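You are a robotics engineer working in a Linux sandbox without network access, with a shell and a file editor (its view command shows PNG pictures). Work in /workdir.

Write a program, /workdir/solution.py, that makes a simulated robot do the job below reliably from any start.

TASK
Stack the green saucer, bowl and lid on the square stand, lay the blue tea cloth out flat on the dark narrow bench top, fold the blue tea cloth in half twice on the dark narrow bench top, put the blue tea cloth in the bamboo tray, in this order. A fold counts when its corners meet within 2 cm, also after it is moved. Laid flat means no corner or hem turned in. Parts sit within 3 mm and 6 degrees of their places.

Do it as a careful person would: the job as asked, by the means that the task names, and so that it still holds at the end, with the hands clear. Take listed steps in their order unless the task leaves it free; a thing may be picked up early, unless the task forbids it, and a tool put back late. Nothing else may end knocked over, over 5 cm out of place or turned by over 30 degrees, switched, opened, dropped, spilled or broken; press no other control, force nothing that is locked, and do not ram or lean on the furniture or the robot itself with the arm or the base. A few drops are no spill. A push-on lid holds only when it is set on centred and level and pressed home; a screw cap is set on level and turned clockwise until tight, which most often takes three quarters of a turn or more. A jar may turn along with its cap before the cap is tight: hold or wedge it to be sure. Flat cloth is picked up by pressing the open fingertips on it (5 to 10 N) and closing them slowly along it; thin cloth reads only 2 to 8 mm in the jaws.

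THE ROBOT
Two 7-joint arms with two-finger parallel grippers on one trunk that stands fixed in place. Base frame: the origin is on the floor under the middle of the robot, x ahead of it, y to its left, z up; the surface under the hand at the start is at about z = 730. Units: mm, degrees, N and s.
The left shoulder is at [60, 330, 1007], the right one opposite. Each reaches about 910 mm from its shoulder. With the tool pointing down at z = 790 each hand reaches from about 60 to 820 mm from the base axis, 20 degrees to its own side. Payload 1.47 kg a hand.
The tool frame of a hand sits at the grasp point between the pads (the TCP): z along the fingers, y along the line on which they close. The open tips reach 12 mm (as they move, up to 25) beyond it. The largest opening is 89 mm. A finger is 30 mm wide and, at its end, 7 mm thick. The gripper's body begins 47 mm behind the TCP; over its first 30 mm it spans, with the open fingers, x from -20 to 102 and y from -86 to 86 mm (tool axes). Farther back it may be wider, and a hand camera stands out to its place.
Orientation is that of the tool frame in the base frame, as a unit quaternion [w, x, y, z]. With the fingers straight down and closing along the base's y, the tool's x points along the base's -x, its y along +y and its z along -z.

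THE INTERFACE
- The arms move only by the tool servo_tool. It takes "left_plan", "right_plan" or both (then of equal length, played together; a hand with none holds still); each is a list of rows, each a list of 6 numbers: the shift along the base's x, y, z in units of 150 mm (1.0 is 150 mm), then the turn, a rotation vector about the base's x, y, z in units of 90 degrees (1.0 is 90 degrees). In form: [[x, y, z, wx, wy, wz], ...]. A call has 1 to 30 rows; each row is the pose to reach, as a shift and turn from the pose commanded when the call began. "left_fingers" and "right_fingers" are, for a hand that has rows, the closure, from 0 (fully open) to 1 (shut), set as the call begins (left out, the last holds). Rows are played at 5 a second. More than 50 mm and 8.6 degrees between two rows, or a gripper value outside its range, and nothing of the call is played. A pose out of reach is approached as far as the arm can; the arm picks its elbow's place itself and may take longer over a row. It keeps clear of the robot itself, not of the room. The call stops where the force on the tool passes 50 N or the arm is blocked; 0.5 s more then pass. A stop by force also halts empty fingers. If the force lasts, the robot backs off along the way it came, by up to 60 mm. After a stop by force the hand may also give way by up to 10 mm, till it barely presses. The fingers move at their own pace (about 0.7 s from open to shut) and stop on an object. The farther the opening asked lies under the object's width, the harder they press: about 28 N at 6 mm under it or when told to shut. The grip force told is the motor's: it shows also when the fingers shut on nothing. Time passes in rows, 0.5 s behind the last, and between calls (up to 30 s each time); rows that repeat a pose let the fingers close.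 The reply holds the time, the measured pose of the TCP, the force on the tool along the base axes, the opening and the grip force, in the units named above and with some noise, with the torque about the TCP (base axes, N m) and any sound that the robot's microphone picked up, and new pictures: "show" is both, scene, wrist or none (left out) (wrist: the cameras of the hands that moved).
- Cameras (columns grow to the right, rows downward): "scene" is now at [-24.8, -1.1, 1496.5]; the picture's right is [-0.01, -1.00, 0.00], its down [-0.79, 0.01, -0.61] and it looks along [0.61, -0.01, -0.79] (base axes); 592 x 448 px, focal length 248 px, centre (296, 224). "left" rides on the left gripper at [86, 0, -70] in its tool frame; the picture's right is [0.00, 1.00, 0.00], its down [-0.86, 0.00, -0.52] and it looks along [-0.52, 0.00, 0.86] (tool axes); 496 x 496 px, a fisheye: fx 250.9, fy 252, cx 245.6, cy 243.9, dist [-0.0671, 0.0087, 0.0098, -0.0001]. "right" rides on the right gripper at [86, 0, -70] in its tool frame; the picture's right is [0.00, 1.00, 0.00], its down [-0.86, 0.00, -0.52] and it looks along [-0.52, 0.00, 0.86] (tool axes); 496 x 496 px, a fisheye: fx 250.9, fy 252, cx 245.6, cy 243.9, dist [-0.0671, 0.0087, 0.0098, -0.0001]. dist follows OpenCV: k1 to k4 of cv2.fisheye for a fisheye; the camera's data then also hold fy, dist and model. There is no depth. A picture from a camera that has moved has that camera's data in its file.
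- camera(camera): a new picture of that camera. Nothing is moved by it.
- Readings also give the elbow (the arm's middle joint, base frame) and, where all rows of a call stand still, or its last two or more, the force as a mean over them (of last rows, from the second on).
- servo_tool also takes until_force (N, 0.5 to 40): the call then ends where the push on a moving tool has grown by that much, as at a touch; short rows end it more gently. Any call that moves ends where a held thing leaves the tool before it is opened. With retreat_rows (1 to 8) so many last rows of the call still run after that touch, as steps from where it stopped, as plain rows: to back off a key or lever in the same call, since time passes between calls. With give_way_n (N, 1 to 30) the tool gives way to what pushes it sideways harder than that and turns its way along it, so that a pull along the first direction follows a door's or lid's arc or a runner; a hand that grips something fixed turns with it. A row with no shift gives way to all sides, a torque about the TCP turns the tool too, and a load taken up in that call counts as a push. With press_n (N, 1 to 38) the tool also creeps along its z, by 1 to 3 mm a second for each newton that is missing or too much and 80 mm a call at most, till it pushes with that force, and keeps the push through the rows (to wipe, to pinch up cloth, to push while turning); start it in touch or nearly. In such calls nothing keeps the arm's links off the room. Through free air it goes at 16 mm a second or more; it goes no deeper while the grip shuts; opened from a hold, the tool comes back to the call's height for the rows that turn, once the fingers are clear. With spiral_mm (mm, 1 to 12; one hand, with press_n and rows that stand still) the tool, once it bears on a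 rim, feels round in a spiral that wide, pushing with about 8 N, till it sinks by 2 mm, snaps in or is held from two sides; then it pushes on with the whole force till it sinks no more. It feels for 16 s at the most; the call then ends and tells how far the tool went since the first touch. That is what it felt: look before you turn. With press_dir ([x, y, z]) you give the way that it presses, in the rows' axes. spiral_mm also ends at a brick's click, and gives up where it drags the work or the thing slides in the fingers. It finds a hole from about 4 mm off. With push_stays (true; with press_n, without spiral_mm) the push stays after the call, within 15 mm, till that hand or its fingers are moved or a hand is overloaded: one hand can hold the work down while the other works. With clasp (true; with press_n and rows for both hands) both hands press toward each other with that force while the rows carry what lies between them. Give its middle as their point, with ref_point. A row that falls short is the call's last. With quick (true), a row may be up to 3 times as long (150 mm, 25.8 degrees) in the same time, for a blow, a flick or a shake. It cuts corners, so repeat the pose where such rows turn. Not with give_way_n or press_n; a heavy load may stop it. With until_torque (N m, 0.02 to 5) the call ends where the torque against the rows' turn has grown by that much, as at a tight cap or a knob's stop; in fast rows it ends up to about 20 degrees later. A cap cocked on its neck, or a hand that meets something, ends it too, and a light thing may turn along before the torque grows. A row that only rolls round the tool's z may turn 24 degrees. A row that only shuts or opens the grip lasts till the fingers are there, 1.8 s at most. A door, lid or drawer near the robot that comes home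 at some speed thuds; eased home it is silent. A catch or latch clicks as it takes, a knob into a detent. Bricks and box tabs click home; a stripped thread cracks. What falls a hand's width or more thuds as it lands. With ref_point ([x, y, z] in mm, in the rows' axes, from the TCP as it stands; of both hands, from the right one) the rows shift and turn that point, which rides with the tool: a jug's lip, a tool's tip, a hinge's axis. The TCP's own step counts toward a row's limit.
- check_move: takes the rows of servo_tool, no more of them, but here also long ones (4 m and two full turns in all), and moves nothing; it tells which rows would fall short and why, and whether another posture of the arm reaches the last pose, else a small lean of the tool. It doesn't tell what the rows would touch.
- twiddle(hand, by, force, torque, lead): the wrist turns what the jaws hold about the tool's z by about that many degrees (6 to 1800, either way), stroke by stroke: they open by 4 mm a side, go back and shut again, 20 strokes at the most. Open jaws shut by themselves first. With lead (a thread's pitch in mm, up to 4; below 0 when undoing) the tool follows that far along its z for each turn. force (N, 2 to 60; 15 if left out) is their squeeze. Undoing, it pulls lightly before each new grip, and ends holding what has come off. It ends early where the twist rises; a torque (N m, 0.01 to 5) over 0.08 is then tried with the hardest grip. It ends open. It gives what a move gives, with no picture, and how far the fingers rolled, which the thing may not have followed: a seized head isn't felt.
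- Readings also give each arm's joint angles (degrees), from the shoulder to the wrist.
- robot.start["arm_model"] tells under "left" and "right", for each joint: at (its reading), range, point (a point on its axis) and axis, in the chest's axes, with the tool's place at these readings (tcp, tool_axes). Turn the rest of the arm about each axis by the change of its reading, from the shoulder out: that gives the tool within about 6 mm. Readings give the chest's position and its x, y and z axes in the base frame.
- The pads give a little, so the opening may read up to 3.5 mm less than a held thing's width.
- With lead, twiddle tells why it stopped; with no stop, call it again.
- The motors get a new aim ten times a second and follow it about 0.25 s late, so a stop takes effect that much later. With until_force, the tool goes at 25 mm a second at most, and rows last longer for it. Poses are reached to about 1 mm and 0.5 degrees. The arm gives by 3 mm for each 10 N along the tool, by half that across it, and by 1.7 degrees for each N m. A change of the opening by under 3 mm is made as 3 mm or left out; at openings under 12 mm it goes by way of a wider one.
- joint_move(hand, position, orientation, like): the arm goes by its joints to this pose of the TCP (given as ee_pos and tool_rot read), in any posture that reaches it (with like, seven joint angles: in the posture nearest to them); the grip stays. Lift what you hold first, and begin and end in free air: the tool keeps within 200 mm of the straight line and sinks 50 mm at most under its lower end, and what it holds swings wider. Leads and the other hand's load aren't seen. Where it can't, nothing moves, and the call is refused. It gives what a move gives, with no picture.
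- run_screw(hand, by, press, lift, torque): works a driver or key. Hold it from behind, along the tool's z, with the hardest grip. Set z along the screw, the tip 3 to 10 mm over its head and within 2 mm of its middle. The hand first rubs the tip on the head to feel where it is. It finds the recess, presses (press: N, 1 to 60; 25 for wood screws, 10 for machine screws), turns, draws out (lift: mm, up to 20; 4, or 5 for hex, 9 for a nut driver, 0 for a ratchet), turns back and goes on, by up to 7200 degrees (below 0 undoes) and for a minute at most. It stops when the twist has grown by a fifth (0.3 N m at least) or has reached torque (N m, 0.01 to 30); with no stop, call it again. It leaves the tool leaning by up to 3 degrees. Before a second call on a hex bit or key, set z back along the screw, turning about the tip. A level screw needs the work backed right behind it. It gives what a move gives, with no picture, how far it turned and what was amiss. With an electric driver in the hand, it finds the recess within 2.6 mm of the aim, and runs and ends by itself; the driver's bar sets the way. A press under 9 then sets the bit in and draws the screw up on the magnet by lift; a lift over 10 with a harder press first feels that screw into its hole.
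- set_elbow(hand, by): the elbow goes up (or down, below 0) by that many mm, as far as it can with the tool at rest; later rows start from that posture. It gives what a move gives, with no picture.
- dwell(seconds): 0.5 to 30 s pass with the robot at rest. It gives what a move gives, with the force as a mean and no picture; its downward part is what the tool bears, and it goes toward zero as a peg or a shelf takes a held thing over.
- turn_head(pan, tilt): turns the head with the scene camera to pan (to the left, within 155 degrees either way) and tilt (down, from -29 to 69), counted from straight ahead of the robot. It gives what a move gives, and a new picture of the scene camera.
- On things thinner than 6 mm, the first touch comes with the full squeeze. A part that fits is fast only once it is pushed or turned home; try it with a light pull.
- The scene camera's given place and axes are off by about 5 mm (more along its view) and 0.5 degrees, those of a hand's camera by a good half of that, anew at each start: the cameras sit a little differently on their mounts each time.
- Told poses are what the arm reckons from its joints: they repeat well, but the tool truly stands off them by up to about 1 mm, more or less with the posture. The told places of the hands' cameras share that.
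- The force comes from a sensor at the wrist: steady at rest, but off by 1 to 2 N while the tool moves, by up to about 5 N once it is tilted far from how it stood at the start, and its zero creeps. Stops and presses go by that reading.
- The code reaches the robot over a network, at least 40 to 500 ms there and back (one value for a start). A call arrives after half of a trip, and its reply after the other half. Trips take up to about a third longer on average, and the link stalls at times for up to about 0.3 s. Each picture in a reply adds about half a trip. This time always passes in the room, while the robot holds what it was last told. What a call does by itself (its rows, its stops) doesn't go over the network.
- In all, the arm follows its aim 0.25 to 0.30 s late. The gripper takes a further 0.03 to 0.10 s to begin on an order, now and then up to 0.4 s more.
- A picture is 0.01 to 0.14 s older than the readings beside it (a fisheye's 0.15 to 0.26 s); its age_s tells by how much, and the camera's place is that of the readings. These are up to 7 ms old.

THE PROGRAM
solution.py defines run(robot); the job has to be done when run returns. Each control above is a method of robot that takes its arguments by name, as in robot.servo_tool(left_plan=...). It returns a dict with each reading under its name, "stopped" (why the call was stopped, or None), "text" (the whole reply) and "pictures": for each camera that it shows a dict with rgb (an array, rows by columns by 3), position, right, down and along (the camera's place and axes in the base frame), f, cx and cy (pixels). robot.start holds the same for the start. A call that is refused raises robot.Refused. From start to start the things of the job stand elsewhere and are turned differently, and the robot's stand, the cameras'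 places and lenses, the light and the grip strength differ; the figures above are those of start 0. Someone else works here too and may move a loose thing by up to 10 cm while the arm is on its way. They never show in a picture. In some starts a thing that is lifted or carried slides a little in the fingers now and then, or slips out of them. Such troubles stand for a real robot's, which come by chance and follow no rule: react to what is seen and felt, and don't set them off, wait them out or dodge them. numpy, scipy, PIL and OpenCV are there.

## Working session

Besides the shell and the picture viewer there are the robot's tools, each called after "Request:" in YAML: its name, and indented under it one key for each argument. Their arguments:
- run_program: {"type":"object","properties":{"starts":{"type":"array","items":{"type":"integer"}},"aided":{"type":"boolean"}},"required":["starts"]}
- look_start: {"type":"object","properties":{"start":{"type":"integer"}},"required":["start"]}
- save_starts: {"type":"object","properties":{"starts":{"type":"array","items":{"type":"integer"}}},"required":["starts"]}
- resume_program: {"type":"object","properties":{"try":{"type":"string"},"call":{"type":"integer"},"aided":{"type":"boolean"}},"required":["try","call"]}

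Start 0 reads:
clock: 0.0
left_ee_pos: [476.2, 278.8, 1004.7]
left_tool_rot: [0.0, -0.001, 1.0, 0.0]
left_contact_force: [0.0, 0.0, 0.0]
left_moment: [0.0, 0.0, 0.0]
left_finger_gap: 88.8
left_finger_force: 0.1
left_joint angles: [77.4, -25.4, -60.6, 121.4, -23.0, 73.1, -153.6]
left_elbow: [81.9, 440.0, 1283.0]
right_ee_pos: [382.3, -83.2, 1076.1]
right_tool_rot: [0.001, -0.001, 1.0, 0.0]
right_contact_force: [0.0, 0.0, 0.0]
right_moment: [0.0, 0.0, 0.0]
right_finger_gap: 88.8
right_finger_force: 0.1
right_joint angles: [42.1, -14.3, -4.0, 113.9, -1.1, 80.2, -141.7]
right_elbow: [47.0, -346.9, 1304.2]
chest position: [0.1, -0.1, 1007.1]
chest axes: [[1.0, 0.0004, 0.0], [-0.0004, 1.0, 0.0], [0.0, 0.0, 1.0]]
head pan, tilt: [-0.8, 52.1]
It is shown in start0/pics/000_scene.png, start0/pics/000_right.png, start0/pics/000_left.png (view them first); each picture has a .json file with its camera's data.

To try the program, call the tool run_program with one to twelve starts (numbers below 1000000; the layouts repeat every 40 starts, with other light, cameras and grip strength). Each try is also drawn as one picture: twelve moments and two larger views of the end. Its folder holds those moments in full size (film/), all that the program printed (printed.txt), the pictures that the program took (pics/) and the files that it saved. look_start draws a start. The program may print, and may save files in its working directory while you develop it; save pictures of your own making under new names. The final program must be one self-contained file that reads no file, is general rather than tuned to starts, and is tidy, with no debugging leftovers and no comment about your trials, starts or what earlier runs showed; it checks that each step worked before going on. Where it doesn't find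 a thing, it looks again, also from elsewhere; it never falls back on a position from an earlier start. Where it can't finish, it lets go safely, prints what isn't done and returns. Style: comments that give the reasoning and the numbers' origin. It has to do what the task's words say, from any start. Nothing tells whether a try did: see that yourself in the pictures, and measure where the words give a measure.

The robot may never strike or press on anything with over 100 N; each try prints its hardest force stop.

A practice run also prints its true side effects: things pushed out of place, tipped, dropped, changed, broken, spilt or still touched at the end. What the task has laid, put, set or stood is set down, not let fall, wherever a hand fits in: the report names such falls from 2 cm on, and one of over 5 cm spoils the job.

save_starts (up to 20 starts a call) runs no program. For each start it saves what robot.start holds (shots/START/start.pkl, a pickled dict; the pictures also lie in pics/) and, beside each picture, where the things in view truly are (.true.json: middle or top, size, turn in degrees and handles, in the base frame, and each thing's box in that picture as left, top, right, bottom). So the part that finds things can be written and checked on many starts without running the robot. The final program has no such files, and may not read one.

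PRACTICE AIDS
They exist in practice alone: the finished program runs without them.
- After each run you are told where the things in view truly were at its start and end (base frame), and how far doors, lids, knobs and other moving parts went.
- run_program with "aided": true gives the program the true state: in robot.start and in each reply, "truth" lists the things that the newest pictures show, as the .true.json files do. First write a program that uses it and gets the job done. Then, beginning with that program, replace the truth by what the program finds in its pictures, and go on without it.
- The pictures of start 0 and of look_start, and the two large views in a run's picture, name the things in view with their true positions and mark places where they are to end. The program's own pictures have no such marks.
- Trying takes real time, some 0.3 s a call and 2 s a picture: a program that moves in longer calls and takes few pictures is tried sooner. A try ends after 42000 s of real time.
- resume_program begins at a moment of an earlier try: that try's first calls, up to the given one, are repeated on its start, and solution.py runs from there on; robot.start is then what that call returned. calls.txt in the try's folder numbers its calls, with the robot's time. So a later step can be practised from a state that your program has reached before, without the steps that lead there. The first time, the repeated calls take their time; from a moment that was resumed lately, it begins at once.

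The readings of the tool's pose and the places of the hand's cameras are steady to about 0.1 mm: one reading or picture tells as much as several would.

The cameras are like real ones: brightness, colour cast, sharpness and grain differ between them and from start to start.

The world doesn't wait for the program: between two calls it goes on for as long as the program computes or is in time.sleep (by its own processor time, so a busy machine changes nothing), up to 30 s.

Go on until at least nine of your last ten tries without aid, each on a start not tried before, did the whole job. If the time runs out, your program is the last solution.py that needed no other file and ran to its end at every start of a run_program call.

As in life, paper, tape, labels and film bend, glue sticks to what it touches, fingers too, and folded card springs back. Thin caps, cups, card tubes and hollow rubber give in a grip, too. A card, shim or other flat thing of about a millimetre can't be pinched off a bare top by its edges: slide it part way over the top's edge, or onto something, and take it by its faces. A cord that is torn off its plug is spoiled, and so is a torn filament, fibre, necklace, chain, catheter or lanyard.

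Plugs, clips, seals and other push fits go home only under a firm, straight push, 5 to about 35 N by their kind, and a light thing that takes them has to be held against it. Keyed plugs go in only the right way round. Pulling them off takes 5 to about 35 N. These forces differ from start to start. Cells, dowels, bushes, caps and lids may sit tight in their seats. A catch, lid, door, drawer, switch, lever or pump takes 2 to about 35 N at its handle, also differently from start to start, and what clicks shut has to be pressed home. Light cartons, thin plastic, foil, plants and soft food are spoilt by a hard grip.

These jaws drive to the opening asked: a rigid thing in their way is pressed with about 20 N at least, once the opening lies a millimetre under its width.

```bash
cd /workdir && ls -laR . | head -50 && cat start0/pics/*.json; nproc; free -g; python3 -c "import cv2, numpy, scipy; print(cv2.__version__, numpy.__version__, scipy.__version__)"; pip list 2>/dev/null
```

```text
.:
total 16
drwxr-xr-x  4 agent agent 4096 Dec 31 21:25 .
drwxr-xr-x 22 root  root  4096 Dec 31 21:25 ..
drwxr-xr-x  2 agent agent 4096 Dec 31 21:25 pics
drwxr-xr-x  3 agent agent 4096 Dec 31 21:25 start0

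./pics:
total 8
drwxr-xr-x 2 agent agent 4096 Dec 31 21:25 .
drwxr-xr-x 4 agent agent 4096 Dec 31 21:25 ..

./start0:
total 12
drwxr-xr-x 3 agent agent 4096 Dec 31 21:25 .
drwxr-xr-x 4 agent agent 4096 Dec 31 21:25 ..
drwxr-xr-x 2 agent agent 4096 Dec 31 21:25 pics

./start0/pics:
total 980
drwxr-xr-x 2 agent agent   4096 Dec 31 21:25 .
drwxr-xr-x 3 agent agent   4096 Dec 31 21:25 ..
-rw-r--r-- 1 agent agent    270 Jan  1  1970 000_left.json
-rw-r--r-- 1 agent agent 356339 Jan  1  1970 000_left.png
-rw-r--r-- 1 agent agent    266 Jan  1  1970 000_right.json
-rw-r--r-- 1 agent agent 314774 Jan  1  1970 000_right.png
-rw-r--r-- 1 agent agent    195 Jan  1  1970 000_scene.json
-rw-r--r-- 1 agent agent 309043 Jan  1  1970 000_scene.png
{"position": [390.1, 278.4, 1075.0], "right": [-0.0013, 1.0, 0.0011], "down": [0.8566, 0.0005, 0.5161], "along": [0.5161, 0.0016, -0.8566], "f": 250.9, "cx": 245.6, "cy": 243.9, "fy": 252.0, "dist": [-0.0671, 0.0087, 0.0098, -0.0001], "model": "fisheye", "age_s": 0.237}{"position": [296.0, -84.1, 1145.3], "right": [-0.0015, 1.0, 0.0012], "down": [0.856, 0.0007, 0.517], "along": [0.517, 0.0017, -0.856], "f": 250.9, "cx": 245.6, "cy": 243.9, "fy": 252.0, "dist": [-0.0671, 0.0087, 0.0098, -0.0001], "model": "fisheye", "age_s": 0.186}{"position": [-24.8, -1.1, 1496.5], "right": [-0.0139, -0.9999, 0.0], "down": [-0.7895, 0.011, -0.6137], "along": [0.6136, -0.0085, -0.7896], "f": 247.5, "cx": 296.0, "cy": 224.0, "age_s": 0.025}2
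               total        used        free      shared  buff/cache   available
Mem:               3           0           3           0           0           3
Swap:              0           0           0
4.12.0 2.3.5 1.16.1
```

View /workdir/start0/pics/000_scene.png

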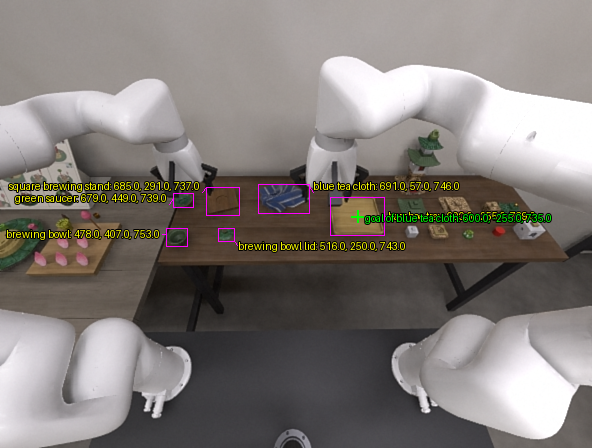

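View /workdir/start0/pics/000_right.png

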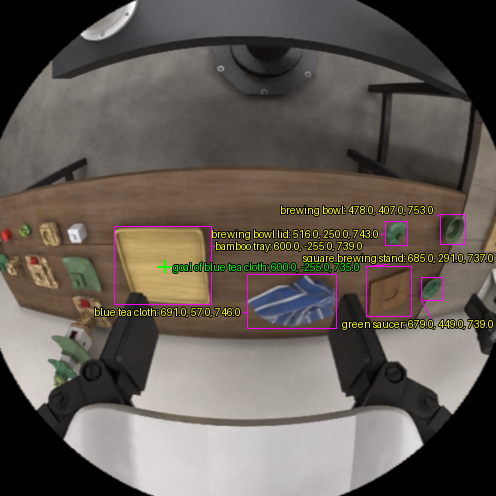

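View /workdir/start0/pics/000_left.png

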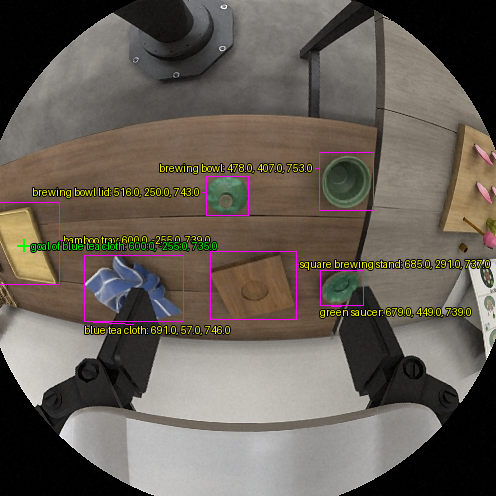

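Request:
save_starts:
  starts: [0,1,2,3,4,5,6,7,8,9,10,11,12,13,14,15,16,17,18,19]

```text
shots/0: start.pkl, pics/000_scene.true.json, pics/000_right.true.json, pics/000_left.true.json
shots/1: start.pkl, pics/000_scene.true.json, pics/000_right.true.json, pics/000_left.true.json
shots/2: start.pkl, pics/000_scene.true.json, pics/000_right.true.json, pics/000_left.true.json
shots/3: start.pkl, pics/000_scene.true.json, pics/000_right.true.json, pics/000_left.true.json
shots/4: start.pkl, pics/000_scene.true.json, pics/000_right.true.json, pics/000_left.true.json
shots/5: start.pkl, pics/000_scene.true.json, pics/000_right.true.json, pics/000_left.true.json
shots/6: start.pkl, pics/000_scene.true.json, pics/000_right.true.json, pics/000_left.true.json
shots/7: start.pkl, pics/000_scene.true.json, pics/000_right.true.json, pics/000_left.true.json
shots/8: start.pkl, pics/000_scene.true.json, pics/000_right.true.json, pics/000_left.true.json
shots/9: start.pkl, pics/000_scene.true.json, pics/000_right.true.json, pics/000_left.true.json
shots/10: start.pkl, pics/000_scene.true.json, pics/000_right.true.json, pics/000_left.true.json
shots/11: start.pkl, pics/000_scene.true.json, pics/000_right.true.json, pics/000_left.true.json
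shots/12: start.pkl, pics/000_scene.true.json, pics/000_right.true.json, pics/000_left.true.json
shots/13: start.pkl, pics/000_scene.true.json, pics/000_right.true.json, pics/000_left.true.json
shots/14: start.pkl, pics/000_scene.true.json, pics/000_right.true.json, pics/000_left.true.json
shots/15: start.pkl, pics/000_scene.true.json, pics/000_right.true.json, pics/000_left.true.json
shots/16: start.pkl, pics/000_scene.true.json, pics/000_right.true.json, pics/000_left.true.json
shots/17: start.pkl, pics/000_scene.true.json, pics/000_right.true.json, pics/000_left.true.json
shots/18: start.pkl, pics/000_scene.true.json, pics/000_right.true.json, pics/000_left.true.json
shots/19: start.pkl, pics/000_scene.true.json, pics/000_right.true.json, pics/000_left.true.json
```

Request:
look_start:
  start: 1

```text
clock: 0.0
left_ee_pos: [390.0, 249.3, 1077.7]
left_tool_rot: [0.0, -0.001, 1.0, 0.0]
left_contact_force: [0.0, 0.0, 0.0]
left_moment: [0.0, 0.0, 0.0]
left_finger_gap: 88.9
left_finger_force: 0.0
left_joint angles: [59.7, -34.1, -33.3, 123.6, -18.0, 86.1, -147.6]
left_elbow: [19.7, 455.1, 1274.1]
right_ee_pos: [501.9, -106.0, 1038.2]
right_tool_rot: [0.0, 0.0, 1.0, 0.0]
right_contact_force: [0.0, 0.0, 0.0]
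right_moment: [0.0, 0.0, 0.0]
right_finger_gap: 88.9
right_finger_force: 0.0
right_joint angles: [10.9, 3.2, 16.5, 101.5, -0.9, 75.4, -152.4]
right_elbow: [122.9, -303.0, 1296.9]
chest position: [0.1, -0.1, 1007.1]
chest axes: [[1.0, 0.0004, 0.0], [-0.0004, 1.0, 0.0], [0.0, 0.0, 1.0]]
head pan, tilt: [6.7, 56.5]
pictures: runs/002_start1/pics/000_scene.png, runs/002_start1/pics/000_right.png, runs/002_start1/pics/000_left.png
```

Request:
save_starts:
  starts: [20,21,22,23,24,25,26,27,28,29,30,31,32,33,34,35,36,37,38,39]

```text
shots/20: start.pkl, pics/000_scene.true.json, pics/000_right.true.json, pics/000_left.true.json
shots/21: start.pkl, pics/000_scene.true.json, pics/000_right.true.json, pics/000_left.true.json
shots/22: start.pkl, pics/000_scene.true.json, pics/000_right.true.json, pics/000_left.true.json
shots/23: start.pkl, pics/000_scene.true.json, pics/000_right.true.json, pics/000_left.true.json
shots/24: start.pkl, pics/000_scene.true.json, pics/000_right.true.json, pics/000_left.true.json
shots/25: start.pkl, pics/000_scene.true.json, pics/000_right.true.json, pics/000_left.true.json
shots/26: start.pkl, pics/000_scene.true.json, pics/000_right.true.json, pics/000_left.true.json
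shots/27: start.pkl, pics/000_scene.true.json, pics/000_right.true.json, pics/000_left.true.json
shots/28: start.pkl, pics/000_scene.true.json, pics/000_right.true.json, pics/000_left.true.json
shots/29: start.pkl, pics/000_scene.true.json, pics/000_right.true.json, pics/000_left.true.json
shots/30: start.pkl, pics/000_scene.true.json, pics/000_right.true.json, pics/000_left.true.json
shots/31: start.pkl, pics/000_scene.true.json, pics/000_right.true.json, pics/000_left.true.json
shots/32: start.pkl, pics/000_scene.true.json, pics/000_right.true.json, pics/000_left.true.json
shots/33: start.pkl, pics/000_scene.true.json, pics/000_right.true.json, pics/000_left.true.json
shots/34: start.pkl, pics/000_scene.true.json, pics/000_right.true.json, pics/000_left.true.json
shots/35: start.pkl, pics/000_scene.true.json, pics/000_right.true.json, pics/000_left.true.json
shots/36: start.pkl, pics/000_scene.true.json, pics/000_right.true.json, pics/000_left.true.json
shots/37: start.pkl, pics/000_scene.true.json, pics/000_right.true.json, pics/000_left.true.json
shots/38: start.pkl, pics/000_scene.true.json, pics/000_right.true.json, pics/000_left.true.json
shots/39: start.pkl, pics/000_scene.true.json, pics/000_right.true.json, pics/000_left.true.json
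```

```bash
cd /workdir && ls shots/0 shots/0/pics; cat shots/0/pics/000_scene.true.json; echo; python3 -c "
import pickle
d=pickle.load(open('shots/0/start.pkl','rb'))
for k,v in d.items():
    if k=='pictures':
        for c,p in v.items(): print(c,{a:(b if a!='rgb' else b.shape) for a,b in p.items()})
    else: print(k,repr(v))
"
```

```text
shots/0:
pics
start.pkl

shots/0/pics:
000_left.json
000_left.png
000_left.true.json
000_right.json
000_right.png
000_right.true.json
000_scene.json
000_scene.png
000_scene.true.json
{"time_s": 0.0, "things": [{"name": "square brewing stand", "centre": [685.0, 291.0, 737.0], "size": [120.0, 120.0, 14.0], "yaw": -162.0, "tilt": 0, "foot_top_z": [730.0, 744.0], "box": [206, 187, 239, 215]}, {"name": "green saucer", "centre": [679.0, 449.0, 739.0], "size": [80.0, 78.0, 19.0], "yaw": 128.0, "tilt": 0, "foot_top_z": [730.0, 749.0], "box": [173, 193, 193, 207]}, {"name": "brewing bowl", "centre": [478.0, 407.0, 753.0], "size": [72.0, 70.0, 47.0], "yaw": 20.0, "tilt": 0, "foot_top_z": [730.0, 777.0], "box": [166, 228, 187, 246]}, {"name": "brewing bowl lid", "centre": [516.0, 250.0, 743.0], "size": [59.0, 59.0, 26.0], "yaw": 66.0, "tilt": 0, "foot_top_z": [730.0, 756.0], "box": [218, 228, 234, 241]}, {"name": "blue tea cloth", "centre": [691.0, 57.0, 746.0], "corners": [[617.0, 42.0, 742.0], [699.0, -77.0, 731.0], [790.0, 30.0, 731.0], [755.0, 147.0, 731.0]], "top_z": 783.0, "own_corners": [[672.0, 9.0, 731.0], [674.0, 114.0, 731.0], [755.0, 147.0, 731.0], [699.0, -77.0, 731.0]], "lies_open": 0.33, "box": [258, 184, 309, 213]}, {"name": "dark narrow bench top", "top": [624.0, -265.0, 730.0], "size": [1450.0, 428.0], "yaw": -90.0}, {"name": "cloth tray", "top": [600.0, -255.0, 735.0], "size": [180.0, 180.0], "yaw": -90.0}, {"name": "bamboo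 tray", "centre": [600.0, -255.0, 739.0], "size": [190.0, 190.0, 18.0], "yaw": -90.0, "tilt": 0, "foot_top_z": [730.0, 748.0], "box": [330, 197, 384, 235]}]}
stopped None
text 'clock: 0.0\nleft_ee_pos: [476.2, 278.8, 1004.7]\nleft_tool_rot: [0.0, -0.001, 1.0, 0.0]\nleft_contact_force: [0.0, 0.0, 0.0]\nleft_moment: [0.0, 0.0, 0.0]\nleft_finger_gap: 88.8\nleft_finger_force: 0.1\nleft_joint angles: [77.4, -25.4, -60.6, 121.4, -23.0, 73.1, -153.6]\nleft_elbow: [81.9, 440.0, 1283.0]\nright_ee_pos: [382.3, -83.2, 1076.1]\nright_tool_rot: [0.001, -0.001, 1.0, 0.0]\nright_contact_force: [0.0, 0.0, 0.0]\nright_moment: [0.0, 0.0, 0.0]\nright_finger_gap: 88.8\nright_finger_force: 0.1\nright_joint angles: [42.1, -14.3, -4.0, 113.9, -1.1, 80.2, -141.7]\nright_elbow: [47.0, -346.9, 1304.2]\nchest position: [0.1, -0.1, 1007.1]\nchest axes: [[1.0, 0.0004, 0.0], [-0.0004, 1.0, 0.0], [0.0, 0.0, 1.0]]\nhead pan, tilt: [-0.8, 52.1]'
clock 0.0
left_ee_pos [476.2, 278.8, 1004.7]
left_tool_rot [0.0, -0.001, 1.0, 0.0]
left_contact_force [0.0, 0.0, 0.0]
left_moment [0.0, 0.0, 0.0]
left_finger_gap 88.8
left_finger_force 0.1
left_joint angles [77.4, -25.4, -60.6, 121.4, -23.0, 73.1, -153.6]
left_elbow [81.9, 440.0, 1283.0]
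right_ee_pos [382.3, -83.2, 1076.1]
right_tool_rot [0.001, -0.001, 1.0, 0.0]
right_contact_force [0.0, 0.0, 0.0]
right_moment [0.0, 0.0, 0.0]
right_finger_gap 88.8
right_finger_force 0.1
right_joint angles [42.1, -14.3, -4.0, 113.9, -1.1, 80.2, -141.7]
right_elbow [47.0, -346.9, 1304.2]
chest position [0.1, -0.1, 1007.1]
chest axes [[1.0, 0.0004, 0.0], [-0.0004, 1.0, 0.0], [0.0, 0.0, 1.0]]
head pan, tilt [-0.8, 52.1]
scene {'position': array([-2.4800e+01, -1.1000e+00,  1.4965e+03]), 'right': array([-0.0139, -0.9999,  0.    ]), 'down': array([-0.7895,  0.011 , -0.6137]), 'along': array([ 0.6136, -0.0085, -0.7896]), 'f': 247.5, 'cx': 296.0, 'cy': 224.0, 'age_s': 0.025, 'rgb': (448, 592, 3)}
right {'position': array([ 296. ,  -84.1, 1145.3]), 'right': array([-0.0015,  1.    ,  0.0012]), 'down': array([8.56e-01, 7.00e-04, 5.17e-01]), 'along': array([ 0.517 ,  0.0017, -0.856 ]), 'f': 250.9, 'cx': 245.6, 'cy': 243.9, 'fy': 252.0, 'dist': array([-0.0671,  0.0087,  0.0098, -0.0001]), 'model': 'fisheye', 'age_s': 0.186, 'rgb': (496, 496, 3)}
left {'position': array([ 390.1,  278.4, 1075. ]), 'right': array([-0.0013,  1.    ,  0.0011]), 'down': array([8.566e-01, 5.000e-04, 5.161e-01]), 'along': array([ 0.5161,  0.0016, -0.8566]), 'f': 250.9, 'cx': 245.6, 'cy': 243.9, 'fy': 252.0, 'dist': array([-0.0671,  0.0087,  0.0098, -0.0001]), 'model': 'fisheye', 'age_s': 0.237, 'rgb': (496, 496, 3)}
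arm_model {'left': {'at': [77.41, -25.4, -60.64, 121.36, -23.02, 73.08, -153.61], 'range': [[-175.0, 175.0], [-116.0, 118.0], [-175.0, 175.0], [-3.0, 181.0], [-175.0, 175.0], [-95.0, 178.0], [-175.0, 175.0]], 'point': [[60.0, 330.0, 0.0], [60.0, 330.0, 0.0], [32.6, 452.6, 264.7], [82.3, 439.9, 275.7], [408.0, 312.4, 244.5], [408.0, 312.4, 244.5], [476.2, 278.7, 147.5]], 'axis': [[0.0, 0.0, -1.0], [0.9759, 0.218, 0.0], [0.0935, -0.4186, -0.9034], [0.3069, 0.8753, -0.3738], [-0.8575, 0.4247, 0.2905], [0.4439, 0.8961, 0.0004], [-0.0007, -0.0001, 1.0]], 'slides': [False, False, False, False, False, False, False], 'tcp': [476.3, 278.7, -2.3], 'tool_axes': [[-1.0, -0.0007, -0.0007], [-0.0007, 1.0, 0.0001], [0.0007, 0.0001, -1.0]]}, 'right': {'at': [42.1, -14.28, -4.02, 113.93, -1.06, 80.25, -141.68], 'range': [[-175.0, 175.0], [-116.0, 118.0], [-175.0, 175.0], [-3.0, 181.0], [-175.0, 175.0], [-95.0, 178.0], [-175.0, 175.0]], 'point': [[60.0, -330.0, 0.0], [60.0, -330.0, 0.0], [6.4, -378.5, 283.9], [46.5, -347.2, 296.9], [322.3, -130.6, 315.7], [322.3, -130.6, 315.7], [382.0, -83.4, 218.8]], 'axis': [[0.0, 0.0, 1.0], [-0.6705, 0.7419, 0.0], [-0.183, -0.1654, 0.9691], [-0.6184, 0.7857, 0.0173], [0.7728, 0.6119, -0.1681], [-0.6209, 0.7839, -0.001], [0.0016, 0.0001, -1.0]], 'slides': [False, False, False, False, False, False, False], 'tcp': [382.2, -83.4, 69.0], 'tool_axes': [[-1.0, -0.0011, -0.0016], [-0.0011, 1.0, 0.0001], [0.0016, 0.0001, -1.0]]}}
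```

View /workdir/runs/002_start1/pics/000_scene.png

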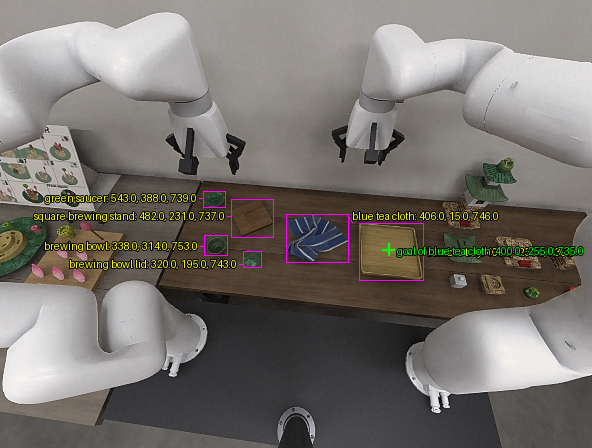

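```bash
cd /workdir && cat > tab.py <<'E'
import json,glob
for s in range(40):
    T={}
    for c in ['scene','left','right']:
        for t in json.load(open(f'shots/{s}/pics/000_{c}.true.json'))['things']:
            T.setdefault(t['name'],t)
    def g(n):
        t=T.get(n)
        if not t: return n[:5]+' ---'
        c=t.get('centre',t.get('top'))
        return f"({c[0]:.0f},{c[1]:.0f},{c[2]:.0f}) y{t.get('yaw',0):.0f} s{[int(x) for x in t.get('size',[])]}"
    print(s,'stand',g('square brewing stand'),'| sauc',g('green saucer'),'| bowl',g('brewing bowl'),'| lid',g('brewing bowl lid'))
    print('    bench',g('dark narrow bench top'),'| tray',g('bamboo tray'),'| cloth',T['blue tea cloth']['centre'],T['blue tea cloth']['lies_open'],T['blue tea cloth']['top_z'], set(T)-{'square brewing stand','green saucer','brewing bowl','brewing bowl lid','dark narrow bench top','bamboo tray','blue tea cloth','cloth tray'})
E
python3 tab.py
```

```text
0 stand (685,291,737) y-162 s[120, 120, 14] | sauc (679,449,739) y128 s[80, 78, 19] | bowl (478,407,753) y20 s[72, 70, 47] | lid (516,250,743) y66 s[59, 59, 26]
    bench (624,-265,730) y-90 s[1450, 428] | tray (600,-255,739) y-90 s[190, 190, 18] | cloth [691.0, 57.0, 746.0] 0.33 783.0 set()
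1 stand (482,231,737) y-56 s[120, 120, 14] | sauc (543,388,739) y115 s[80, 78, 19] | bowl (338,314,753) y161 s[72, 70, 47] | lid (320,195,743) y-113 s[59, 59, 26]
    bench (424,-265,730) y-90 s[1450, 428] | tray (400,-255,739) y-90 s[190, 190, 18] | cloth [406.0, 15.0, 746.0] 0.35 788.0 set()
2 stand (672,284,737) y116 s[120, 120, 14] | sauc (727,459,739) y-75 s[80, 78, 19] | bowl (538,424,753) y-180 s[72, 70, 47] | lid (502,169,743) y-29 s[59, 59, 26]
    bench (624,-215,730) y-90 s[1450, 428] | tray (600,-205,739) y-90 s[190, 190, 18] | cloth [722.0, 45.0, 746.0] 0.29 783.0 {'upper lantern storey'}
3 stand (500,213,737) y87 s[120, 120, 14] | sauc (555,359,739) y-66 s[80, 78, 19] | bowl (322,198,753) y87 s[72, 70, 47] | lid (343,411,743) y29 s[59, 59, 26]
    bench (424,-265,730) y-90 s[1450, 428] | tray (400,-255,739) y-90 s[190, 190, 18] | cloth [510.0, 43.0, 748.0] 0.32 792.0 set()
4 stand (576,270,737) y6 s[120, 120, 14] | sauc (664,407,739) y100 s[80, 78, 19] | bowl (414,398,753) y-10 s[72, 70, 47] | lid (348,291,743) y38 s[59, 59, 26]
    bench (524,-265,730) y-90 s[1450, 428] | tray (500,-255,739) y-90 s[190, 190, 18] | cloth [550.0, 13.0, 746.0] 0.32 782.0 {'finished pagoda lantern', 'upper lantern storey', 'large lantern roof', 'lantern floor'}
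5 stand (564,241,737) y133 s[120, 120, 14] | sauc (523,412,739) y-14 s[80, 78, 19] | bowl (396,398,753) y-38 s[72, 70, 47] | lid (372,276,743) y-160 s[59, 59, 26]
    bench (524,-265,730) y-90 s[1450, 428] | tray (500,-255,739) y-90 s[190, 190, 18] | cloth [547.0, -3.0, 748.0] 0.35 790.0 set()
6 stand (621,270,737) y74 s[120, 120, 14] | sauc (609,428,739) y171 s[80, 78, 19] | bowl (466,370,753) y-72 s[72, 70, 47] | lid (477,158,743) y-143 s[59, 59, 26]
    bench (624,-265,730) y-90 s[1450, 428] | tray (600,-255,739) y-90 s[190, 190, 18] | cloth [649.0, 62.0, 751.0] 0.25 796.0 set()
7 stand (561,273,737) y167 s[120, 120, 14] | sauc (544,406,739) y86 s[80, 78, 19] | bowl (437,424,753) y61 s[72, 70, 47] | lid (374,246,743) y68 s[59, 59, 26]
    bench (524,-265,730) y-90 s[1450, 428] | tray (500,-255,739) y-90 s[190, 190, 18] | cloth [604.0, 49.0, 749.0] 0.24 784.0 set()
8 stand (477,238,737) y65 s[120, 120, 14] | sauc (620,374,739) y11 s[80, 78, 19] | bowl (379,415,753) y-63 s[72, 70, 47] | lid (335,225,743) y-44 s[59, 59, 26]
    bench (524,-265,730) y-90 s[1450, 428] | tray (500,-255,739) y-90 s[190, 190, 18] | cloth [535.0, -15.0, 750.0] 0.24 788.0 {'upper lantern storey', 'lotus bud'}
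9 stand (678,211,737) y95 s[120, 120, 14] | sauc (724,374,739) y-124 s[80, 78, 19] | bowl (523,362,753) y172 s[72, 70, 47] | lid (522,214,743) y133 s[59, 59, 26]
    bench (624,-265,730) y-90 s[1450, 428] | tray (600,-255,739) y-90 s[190, 190, 18] | cloth [675.0, 5.0, 747.0] 0.31 788.0 {'upper lantern storey'}
10 stand (607,270,737) y23 s[120, 120, 14] | sauc (586,449,739) y-70 s[80, 78, 19] | bowl (383,388,753) y5 s[72, 70, 47] | lid (444,269,743) y-145 s[59, 59, 26]
    bench (524,-265,730) y-90 s[1450, 428] | tray (500,-255,739) y-90 s[190, 190, 18] | cloth [504.0, 3.0, 746.0] 0.32 782.0 {'upper lantern storey'}
11 stand (723,255,737) y80 s[120, 120, 14] | sauc (719,441,739) y27 s[80, 78, 19] | bowl (514,250,753) y79 s[72, 70, 47] | lid (472,349,743) y113 s[59, 59, 26]
    bench (624,-265,730) y-90 s[1450, 428] | tray (600,-255,739) y-90 s[190, 190, 18] | cloth [715.0, -17.0, 747.0] 0.3 786.0 {'upper lantern storey'}
12 stand (628,218,737) y102 s[120, 120, 14] | sauc (614,388,739) y115 s[80, 78, 19] | bowl (482,377,753) y146 s[72, 70, 47] | lid (466,239,743) y166 s[59, 59, 26]
    bench (624,-265,730) y-90 s[1450, 428] | tray (600,-255,739) y-90 s[190, 190, 18] | cloth [634.0, 11.0, 747.0] 0.31 787.0 {'upper lantern storey'}
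13 stand (632,311,737) y-100 s[120, 120, 14] | sauc (603,483,739) y120 s[80, 78, 19] | bowl (442,470,753) y-38 s[72, 70, 47] | lid (484,253,743) y69 s[59, 59, 26]
    bench (624,-165,730) y-90 s[1450, 428] | tray (600,-155,739) y-90 s[190, 190, 18] | cloth [723.0, 99.0, 748.0] 0.31 790.0 {'upper lantern storey', 'lotus bud'}
14 stand (450,235,737) y70 s[120, 120, 14] | sauc (540,384,739) y-53 s[80, 78, 19] | bowl (341,385,753) y80 s[72, 70, 47] | lid (280,249,743) y8 s[59, 59, 26]
    bench (424,-265,730) y-90 s[1450, 428] | tray (400,-255,739) y-90 s[190, 190, 18] | cloth [492.0, 17.0, 746.0] 0.34 783.0 set()
15 stand (668,264,737) y115 s[120, 120, 14] | sauc (585,410,739) y95 s[80, 78, 19] | bowl (477,384,753) y-146 s[72, 70, 47] | lid (521,192,743) y-59 s[59, 59, 26]
    bench (624,-265,730) y-90 s[1450, 428] | tray (600,-255,739) y-90 s[190, 190, 18] | cloth [637.0, 70.0, 746.0] 0.32 785.0 {'upper lantern storey', 'large lantern roof', 'lantern floor'}
16 stand (609,273,737) y-177 s[120, 120, 14] | sauc (660,442,739) y154 s[80, 78, 19] | bowl (453,468,753) y-109 s[72, 70, 47] | lid (383,367,743) y-16 s[59, 59, 26]
    bench (524,-215,730) y-90 s[1450, 428] | tray (500,-205,739) y-90 s[190, 190, 18] | cloth [561.0, 37.0, 747.0] 0.31 786.0 {'upper lantern storey', 'large lantern roof'}
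17 stand (572,254,737) y31 s[120, 120, 14] | sauc (604,427,739) y78 s[80, 78, 19] | bowl (405,380,753) y19 s[72, 70, 47] | lid (383,149,743) y-162 s[59, 59, 26]
    bench (524,-265,730) y-90 s[1450, 428] | tray (500,-255,739) y-90 s[190, 190, 18] | cloth [542.0, 0.0, 746.0] 0.32 785.0 {'upper lantern storey', 'lotus bud'}
18 stand (717,272,737) y72 s[120, 120, 14] | sauc (683,423,739) y-141 s[80, 78, 19] | bowl (520,422,753) y111 s[72, 70, 47] | lid (483,314,743) y177 s[59, 59, 26]
    bench (624,-215,730) y-90 s[1450, 428] | tray (600,-205,739) y-90 s[190, 190, 18] | cloth [661.0, 57.0, 746.0] 0.32 784.0 {'upper lantern storey'}
19 stand (527,270,737) y154 s[120, 120, 14] | sauc (593,427,739) y-41 s[80, 78, 19] | bowl (472,437,753) y-167 s[72, 70, 47] | lid (387,337,743) y-55 s[59, 59, 26]
    bench (574,-215,730) y-90 s[1450, 428] | tray (550,-205,739) y-90 s[190, 190, 18] | cloth [616.0, 57.0, 747.0] 0.33 785.0 {'upper lantern storey'}
20 stand (619,231,737) y30 s[120, 120, 14] | sauc (667,395,739) y-108 s[80, 78, 19] | bowl (515,417,753) y65 s[72, 70, 47] | lid (465,155,743) y62 s[59, 59, 26]
    bench (574,-265,730) y-90 s[1450, 428] | tray (550,-255,739) y-90 s[190, 190, 18] | cloth [548.0, 33.0, 747.0] 0.34 787.0 {'upper lantern storey'}
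21 stand (568,308,737) y66 s[120, 120, 14] | sauc (569,467,739) y-79 s[80, 78, 19] | bowl (385,394,753) y-31 s[72, 70, 47] | lid (370,127,743) y80 s[59, 59, 26]
    bench (524,-265,730) y-90 s[1450, 428] | tray (500,-255,739) y-90 s[190, 190, 18] | cloth [607.0, 5.0, 747.0] 0.3 784.0 {'small pink petal', 'petal rack', 'lotus bud', 'seed pod'}
22 stand (596,267,737) y0 s[120, 120, 14] | sauc (550,438,739) y115 s[80, 78, 19] | bowl (390,368,753) y-15 s[72, 70, 47] | lid (392,137,743) y-140 s[59, 59, 26]
    bench (524,-215,730) y-90 s[1450, 428] | tray (500,-205,739) y-90 s[190, 190, 18] | cloth [548.0, 68.0, 747.0] 0.3 785.0 {'upper lantern storey', 'large lantern roof'}
23 stand (571,311,737) y-22 s[120, 120, 14] | sauc (596,454,739) y-87 s[80, 78, 19] | bowl (400,429,753) y126 s[72, 70, 47] | lid (412,143,743) y9 s[59, 59, 26]
    bench (524,-215,730) y-90 s[1450, 428] | tray (500,-205,739) y-90 s[190, 190, 18] | cloth [559.0, 63.0, 747.0] 0.34 785.0 set()
24 stand (552,317,737) y-94 s[120, 120, 14] | sauc (524,444,739) y-89 s[80, 78, 19] | bowl (399,212,753) y102 s[72, 70, 47] | lid (377,525,743) y-104 s[59, 59, 26]
    bench (524,-165,730) y-90 s[1450, 428] | tray (500,-155,739) y-90 s[190, 190, 18] | cloth [584.0, 110.0, 746.0] 0.32 784.0 {'upper lantern storey', 'large lantern roof', 'lotus bud'}
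25 stand (643,291,737) y-74 s[120, 120, 14] | sauc (651,436,739) y49 s[80, 78, 19] | bowl (482,400,753) y155 s[72, 70, 47] | lid (401,215,743) y89 s[59, 59, 26]
    bench (574,-215,730) y-90 s[1450, 428] | tray (550,-205,739) y-90 s[190, 190, 18] | cloth [575.0, 66.0, 747.0] 0.35 788.0 {'upper lantern storey'}
26 stand (527,237,737) y-25 s[120, 120, 14] | sauc (516,398,739) y-3 s[80, 78, 19] | bowl (370,355,753) y-131 s[72, 70, 47] | lid (369,236,743) y155 s[59, 59, 26]
    bench (524,-265,730) y-90 s[1450, 428] | tray (500,-255,739) y-90 s[190, 190, 18] | cloth [608.0, -6.0, 747.0] 0.33 789.0 {'upper lantern storey', 'small pink petal', 'lotus bud'}
27 stand (726,199,737) y-67 s[120, 120, 14] | sauc (768,401,739) y50 s[80, 78, 19] | bowl (622,358,753) y-130 s[72, 70, 47] | lid (569,234,743) y-73 s[59, 59, 26]
    bench (724,-265,730) y-90 s[1450, 428] | tray (700,-255,739) y-90 s[190, 190, 18] | cloth [777.0, 60.0, 745.0] 0.3 784.0 {'small pink petal', 'petal rack', 'lotus bud', 'seed pod'}
28 stand (609,201,737) y-91 s[120, 120, 14] | sauc (582,374,739) y-70 s[80, 78, 19] | bowl (359,417,753) y-128 s[72, 70, 47] | lid (356,217,743) y-105 s[59, 59, 26]
    bench (524,-265,730) y-90 s[1450, 428] | tray (500,-255,739) y-90 s[190, 190, 18] | cloth [485.0, 44.0, 747.0] 0.32 787.0 set()
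29 stand (636,235,737) y-68 s[120, 120, 14] | sauc (691,388,739) y-175 s[80, 78, 19] | bowl (482,407,753) y-16 s[72, 70, 47] | lid (473,205,743) y-70 s[59, 59, 26]
    bench (624,-265,730) y-90 s[1450, 428] | tray (600,-255,739) y-90 s[190, 190, 18] | cloth [631.0, 32.0, 748.0] 0.32 792.0 set()
30 stand (675,307,737) y-91 s[120, 120, 14] | sauc (582,443,739) y-45 s[80, 78, 19] | bowl (434,436,753) y-58 s[72, 70, 47] | lid (551,240,743) y-24 s[59, 59, 26]
    bench (624,-215,730) y-90 s[1450, 428] | tray (600,-205,739) y-90 s[190, 190, 18] | cloth [694.0, 115.0, 746.0] 0.34 783.0 {'upper lantern storey'}
31 stand (621,244,737) y-143 s[120, 120, 14] | sauc (708,410,739) y160 s[80, 78, 19] | bowl (567,395,753) y84 s[72, 70, 47] | lid (477,255,743) y-78 s[59, 59, 26]
    bench (624,-265,730) y-90 s[1450, 428] | tray (600,-255,739) y-90 s[190, 190, 18] | cloth [653.0, 19.0, 747.0] 0.34 790.0 {'upper lantern storey'}
32 stand (548,199,737) y180 s[120, 120, 14] | sauc (671,455,739) y-135 s[80, 78, 19] | bowl (524,510,753) y169 s[72, 70, 47] | lid (522,413,743) y60 s[59, 59, 26]
    bench (674,-165,730) y-90 s[1450, 428] | tray (650,-155,739) y-90 s[190, 190, 18] | cloth [741.0, 96.0, 746.0] 0.36 790.0 {'upper lantern storey'}
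33 stand (584,232,737) y18 s[120, 120, 14] | sauc (686,382,739) y-81 s[80, 78, 19] | bowl (472,377,753) y77 s[72, 70, 47] | lid (446,259,743) y91 s[59, 59, 26]
    bench (624,-265,730) y-90 s[1450, 428] | tray (600,-255,739) y-90 s[190, 190, 18] | cloth [722.0, -5.0, 747.0] 0.33 787.0 {'upper lantern storey'}
34 stand (529,230,737) y-96 s[120, 120, 14] | sauc (666,430,739) y-27 s[80, 78, 19] | bowl (415,362,753) y-25 s[72, 70, 47] | lid (373,218,743) y-29 s[59, 59, 26]
    bench (524,-265,730) y-90 s[1450, 428] | tray (500,-255,739) y-90 s[190, 190, 18] | cloth [532.0, 19.0, 745.0] 0.32 783.0 {'upper lantern storey'}
35 stand (365,161,737) y158 s[120, 120, 14] | sauc (505,395,739) y-130 s[80, 78, 19] | bowl (338,474,753) y42 s[72, 70, 47] | lid (362,310,743) y84 s[59, 59, 26]
    bench (474,-215,730) y-90 s[1450, 428] | tray (450,-205,739) y-90 s[190, 190, 18] | cloth [571.0, 38.0, 747.0] 0.35 784.0 {'finished pagoda lantern', 'upper lantern storey', 'large lantern roof'}
36 stand (524,213,737) y82 s[120, 120, 14] | sauc (538,396,739) y121 s[80, 78, 19] | bowl (365,418,753) y-25 s[72, 70, 47] | lid (390,263,743) y139 s[59, 59, 26]
    bench (524,-265,730) y-90 s[1450, 428] | tray (500,-255,739) y-90 s[190, 190, 18] | cloth [585.0, 9.0, 749.0] 0.34 794.0 set()
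37 stand (638,240,737) y-20 s[120, 120, 14] | sauc (698,404,739) y172 s[80, 78, 19] | bowl (485,395,753) y42 s[72, 70, 47] | lid (388,403,743) y179 s[59, 59, 26]
    bench (574,-265,730) y-90 s[1450, 428] | tray (550,-255,739) y-90 s[190, 190, 18] | cloth [636.0, 22.0, 746.0] 0.34 785.0 {'upper lantern storey', 'lotus bud'}
38 stand (726,221,737) y75 s[120, 120, 14] | sauc (783,386,739) y-177 s[80, 78, 19] | bowl (588,378,753) y-145 s[72, 70, 47] | lid (502,260,743) y-172 s[59, 59, 26]
    bench (624,-265,730) y-90 s[1450, 428] | tray (600,-255,739) y-90 s[190, 190, 18] | cloth [677.0, 3.0, 748.0] 0.29 785.0 set()
39 stand (695,348,737) y-97 s[120, 120, 14] | sauc (672,502,739) y41 s[80, 78, 19] | bowl (527,421,753) y80 s[72, 70, 47] | lid (565,306,743) y63 s[59, 59, 26]
    bench (624,-165,730) y-90 s[1450, 428] | tray (600,-155,739) y-90 s[190, 190, 18] | cloth [630.0, 101.0, 746.0] 0.32 785.0 {'upper lantern storey'}
```

```bash
cd /workdir && mkdir -p v && cat > mont.py <<'E'
import cv2,numpy as np,sys
def mont(ims,cols):
    h=max(i.shape[0] for i in ims); w=max(i.shape[1] for i in ims)
    rows=(len(ims)+cols-1)//cols
    o=np.zeros((rows*h,cols*w,3),np.uint8)
    for k,i in enumerate(ims):
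        if i.ndim==2: i=np.dstack([i]*3)
        o[k//cols*h:k//cols*h+i.shape[0],k%cols*w:k%cols*w+i.shape[1]]=i
    return o
if __name__=='__main__':
    cv2.imwrite(sys.argv[1],mont([cv2.imread(f) for f in sys.argv[3:]],int(sys.argv[2])))
E
python3 mont.py v/a.png 3 shots/{2,3,4,5,6,7,8,13,27}/pics/000_scene.png; python3 mont.py v/b.png 3 shots/{2,3,4,5,6,7,8,13,27}/pics/000_left.png; cat shots/2/pics/000_left.true.json;echo; for s in 1 2 3 4 5 6; do cat shots/$s/pics/000_left.json | cut -c 140-; echo; cat shots/$s/pics/000_scene.json; echo; done
```

```text
{"time_s": 0.0, "things": [{"name": "square brewing stand", "centre": [672.0, 284.0, 737.0], "size": [120.0, 120.0, 14.0], "yaw": 116.0, "tilt": 0, "foot_top_z": [730.0, 744.0], "box": [233, 255, 307, 315]}, {"name": "green saucer", "centre": [727.0, 459.0, 739.0], "size": [80.0, 78.0, 19.0], "yaw": -75.0, "tilt": 0, "foot_top_z": [730.0, 749.0], "box": [326, 294, 341, 317]}, {"name": "brewing bowl", "centre": [538.0, 424.0, 753.0], "size": [72.0, 70.0, 47.0], "yaw": -180.0, "tilt": 0, "foot_top_z": [730.0, 777.0], "box": [333, 224, 367, 260]}, {"name": "brewing bowl lid", "centre": [502.0, 169.0, 743.0], "size": [59.0, 59.0, 26.0], "yaw": -29.0, "tilt": 0, "foot_top_z": [730.0, 756.0], "box": [197, 199, 229, 229]}, {"name": "blue tea cloth", "centre": [722.0, 45.0, 746.0], "corners": [[644.0, 41.0, 731.0], [764.0, -57.0, 739.0], [833.0, 89.0, 731.0], [691.0, 120.0, 732.0]], "top_z": 783.0, "own_corners": [[710.0, 3.0, 731.0], [691.0, 120.0, 732.0], [833.0, 89.0, 731.0], [754.0, -59.0, 731.0]], "lies_open": 0.29, "box": [149, 274, 199, 331]}, {"name": "dark narrow bench top", "top": [624.0, -215.0, 730.0], "size": [1450.0, 428.0], "yaw": -90.0}, {"name": "cloth tray", "top": [600.0, -205.0, 735.0], "size": [180.0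, 180.0], "yaw": -90.0}, {"name": "bamboo tray", "centre": [600.0, -205.0, 739.0], "size": [190.0, 190.0, 18.0], "yaw": -90.0, "tilt": 0, "foot_top_z": [730.0, 748.0], "box": [38, 220, 111, 292]}, {"name": "upper lantern storey", "centre": [510.0, -405.0, 750.0], "size": [32.0, 32.0, 41.0], "yaw": -90.0, "tilt": 0, "foot_top_z": [730.0, 771.0], "box": [10, 222, 25, 237]}]}
 "f": 250.9, "cx": 245.6, "cy": 243.9, "fy": 252.0, "dist": [-0.0671, 0.0087, 0.0098, -0.0001], "model": "fisheye", "age_s": 0.221}

{"position": [-30.0, 8.4, 1490.8], "right": [0.1163, -0.9932, 0.0], "down": [-0.8281, -0.097, -0.5522], "along": [0.5485, 0.0642, -0.8337], "f": 253.7, "cx": 296.0, "cy": 224.0, "age_s": 0.037}
f": 250.9, "cx": 245.6, "cy": 243.9, "fy": 252.0, "dist": [-0.0671, 0.0087, 0.0098, -0.0001], "model": "fisheye", "age_s": 0.203}

{"position": [-18.4, 9.2, 1507.0], "right": [0.1099, -0.9939, 0.0], "down": [-0.6988, -0.0773, -0.7111], "along": [0.7068, 0.0782, -0.7031], "f": 292.2, "cx": 296.0, "cy": 224.0, "age_s": 0.035}
], "f": 250.9, "cx": 245.6, "cy": 243.9, "fy": 252.0, "dist": [-0.0671, 0.0087, 0.0098, -0.0001], "model": "fisheye", "age_s": 0.179}

{"position": [-32.1, 2.6, 1488.0], "right": [0.037, -0.9993, 0.0], "down": [-0.8546, -0.0316, -0.5183], "along": [0.518, 0.0192, -0.8552], "f": 260.6, "cx": 296.0, "cy": 224.0, "age_s": 0.037}
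f": 250.9, "cx": 245.6, "cy": 243.9, "fy": 252.0, "dist": [-0.0671, 0.0087, 0.0098, -0.0001], "model": "fisheye", "age_s": 0.186}

{"position": [-20.7, 0.4, 1502.4], "right": [0.0049, -1.0, 0.0], "down": [-0.7415, -0.0037, -0.671], "along": [0.671, 0.0033, -0.7415], "f": 265.8, "cx": 296.0, "cy": 224.0, "age_s": 0.024}
 "f": 250.9, "cx": 245.6, "cy": 243.9, "fy": 252.0, "dist": [-0.0671, 0.0087, 0.0098, -0.0001], "model": "fisheye", "age_s": 0.23}

{"position": [-27.3, 2.5, 1493.4], "right": [0.034, -0.9994, 0.0], "down": [-0.8132, -0.0277, -0.5813], "along": [0.581, 0.0198, -0.8137], "f": 300.2, "cx": 296.0, "cy": 224.0, "age_s": 0.039}
 "f": 250.9, "cx": 245.6, "cy": 243.9, "fy": 252.0, "dist": [-0.0671, 0.0087, 0.0098, -0.0001], "model": "fisheye", "age_s": 0.2}

{"position": [-23.8, 3.6, 1497.9], "right": [0.046, -0.9989, 0.0], "down": [-0.7769, -0.0357, -0.6286], "along": [0.6279, 0.0289, -0.7777], "f": 277.1, "cx": 296.0, "cy": 224.0, "age_s": 0.129}
```

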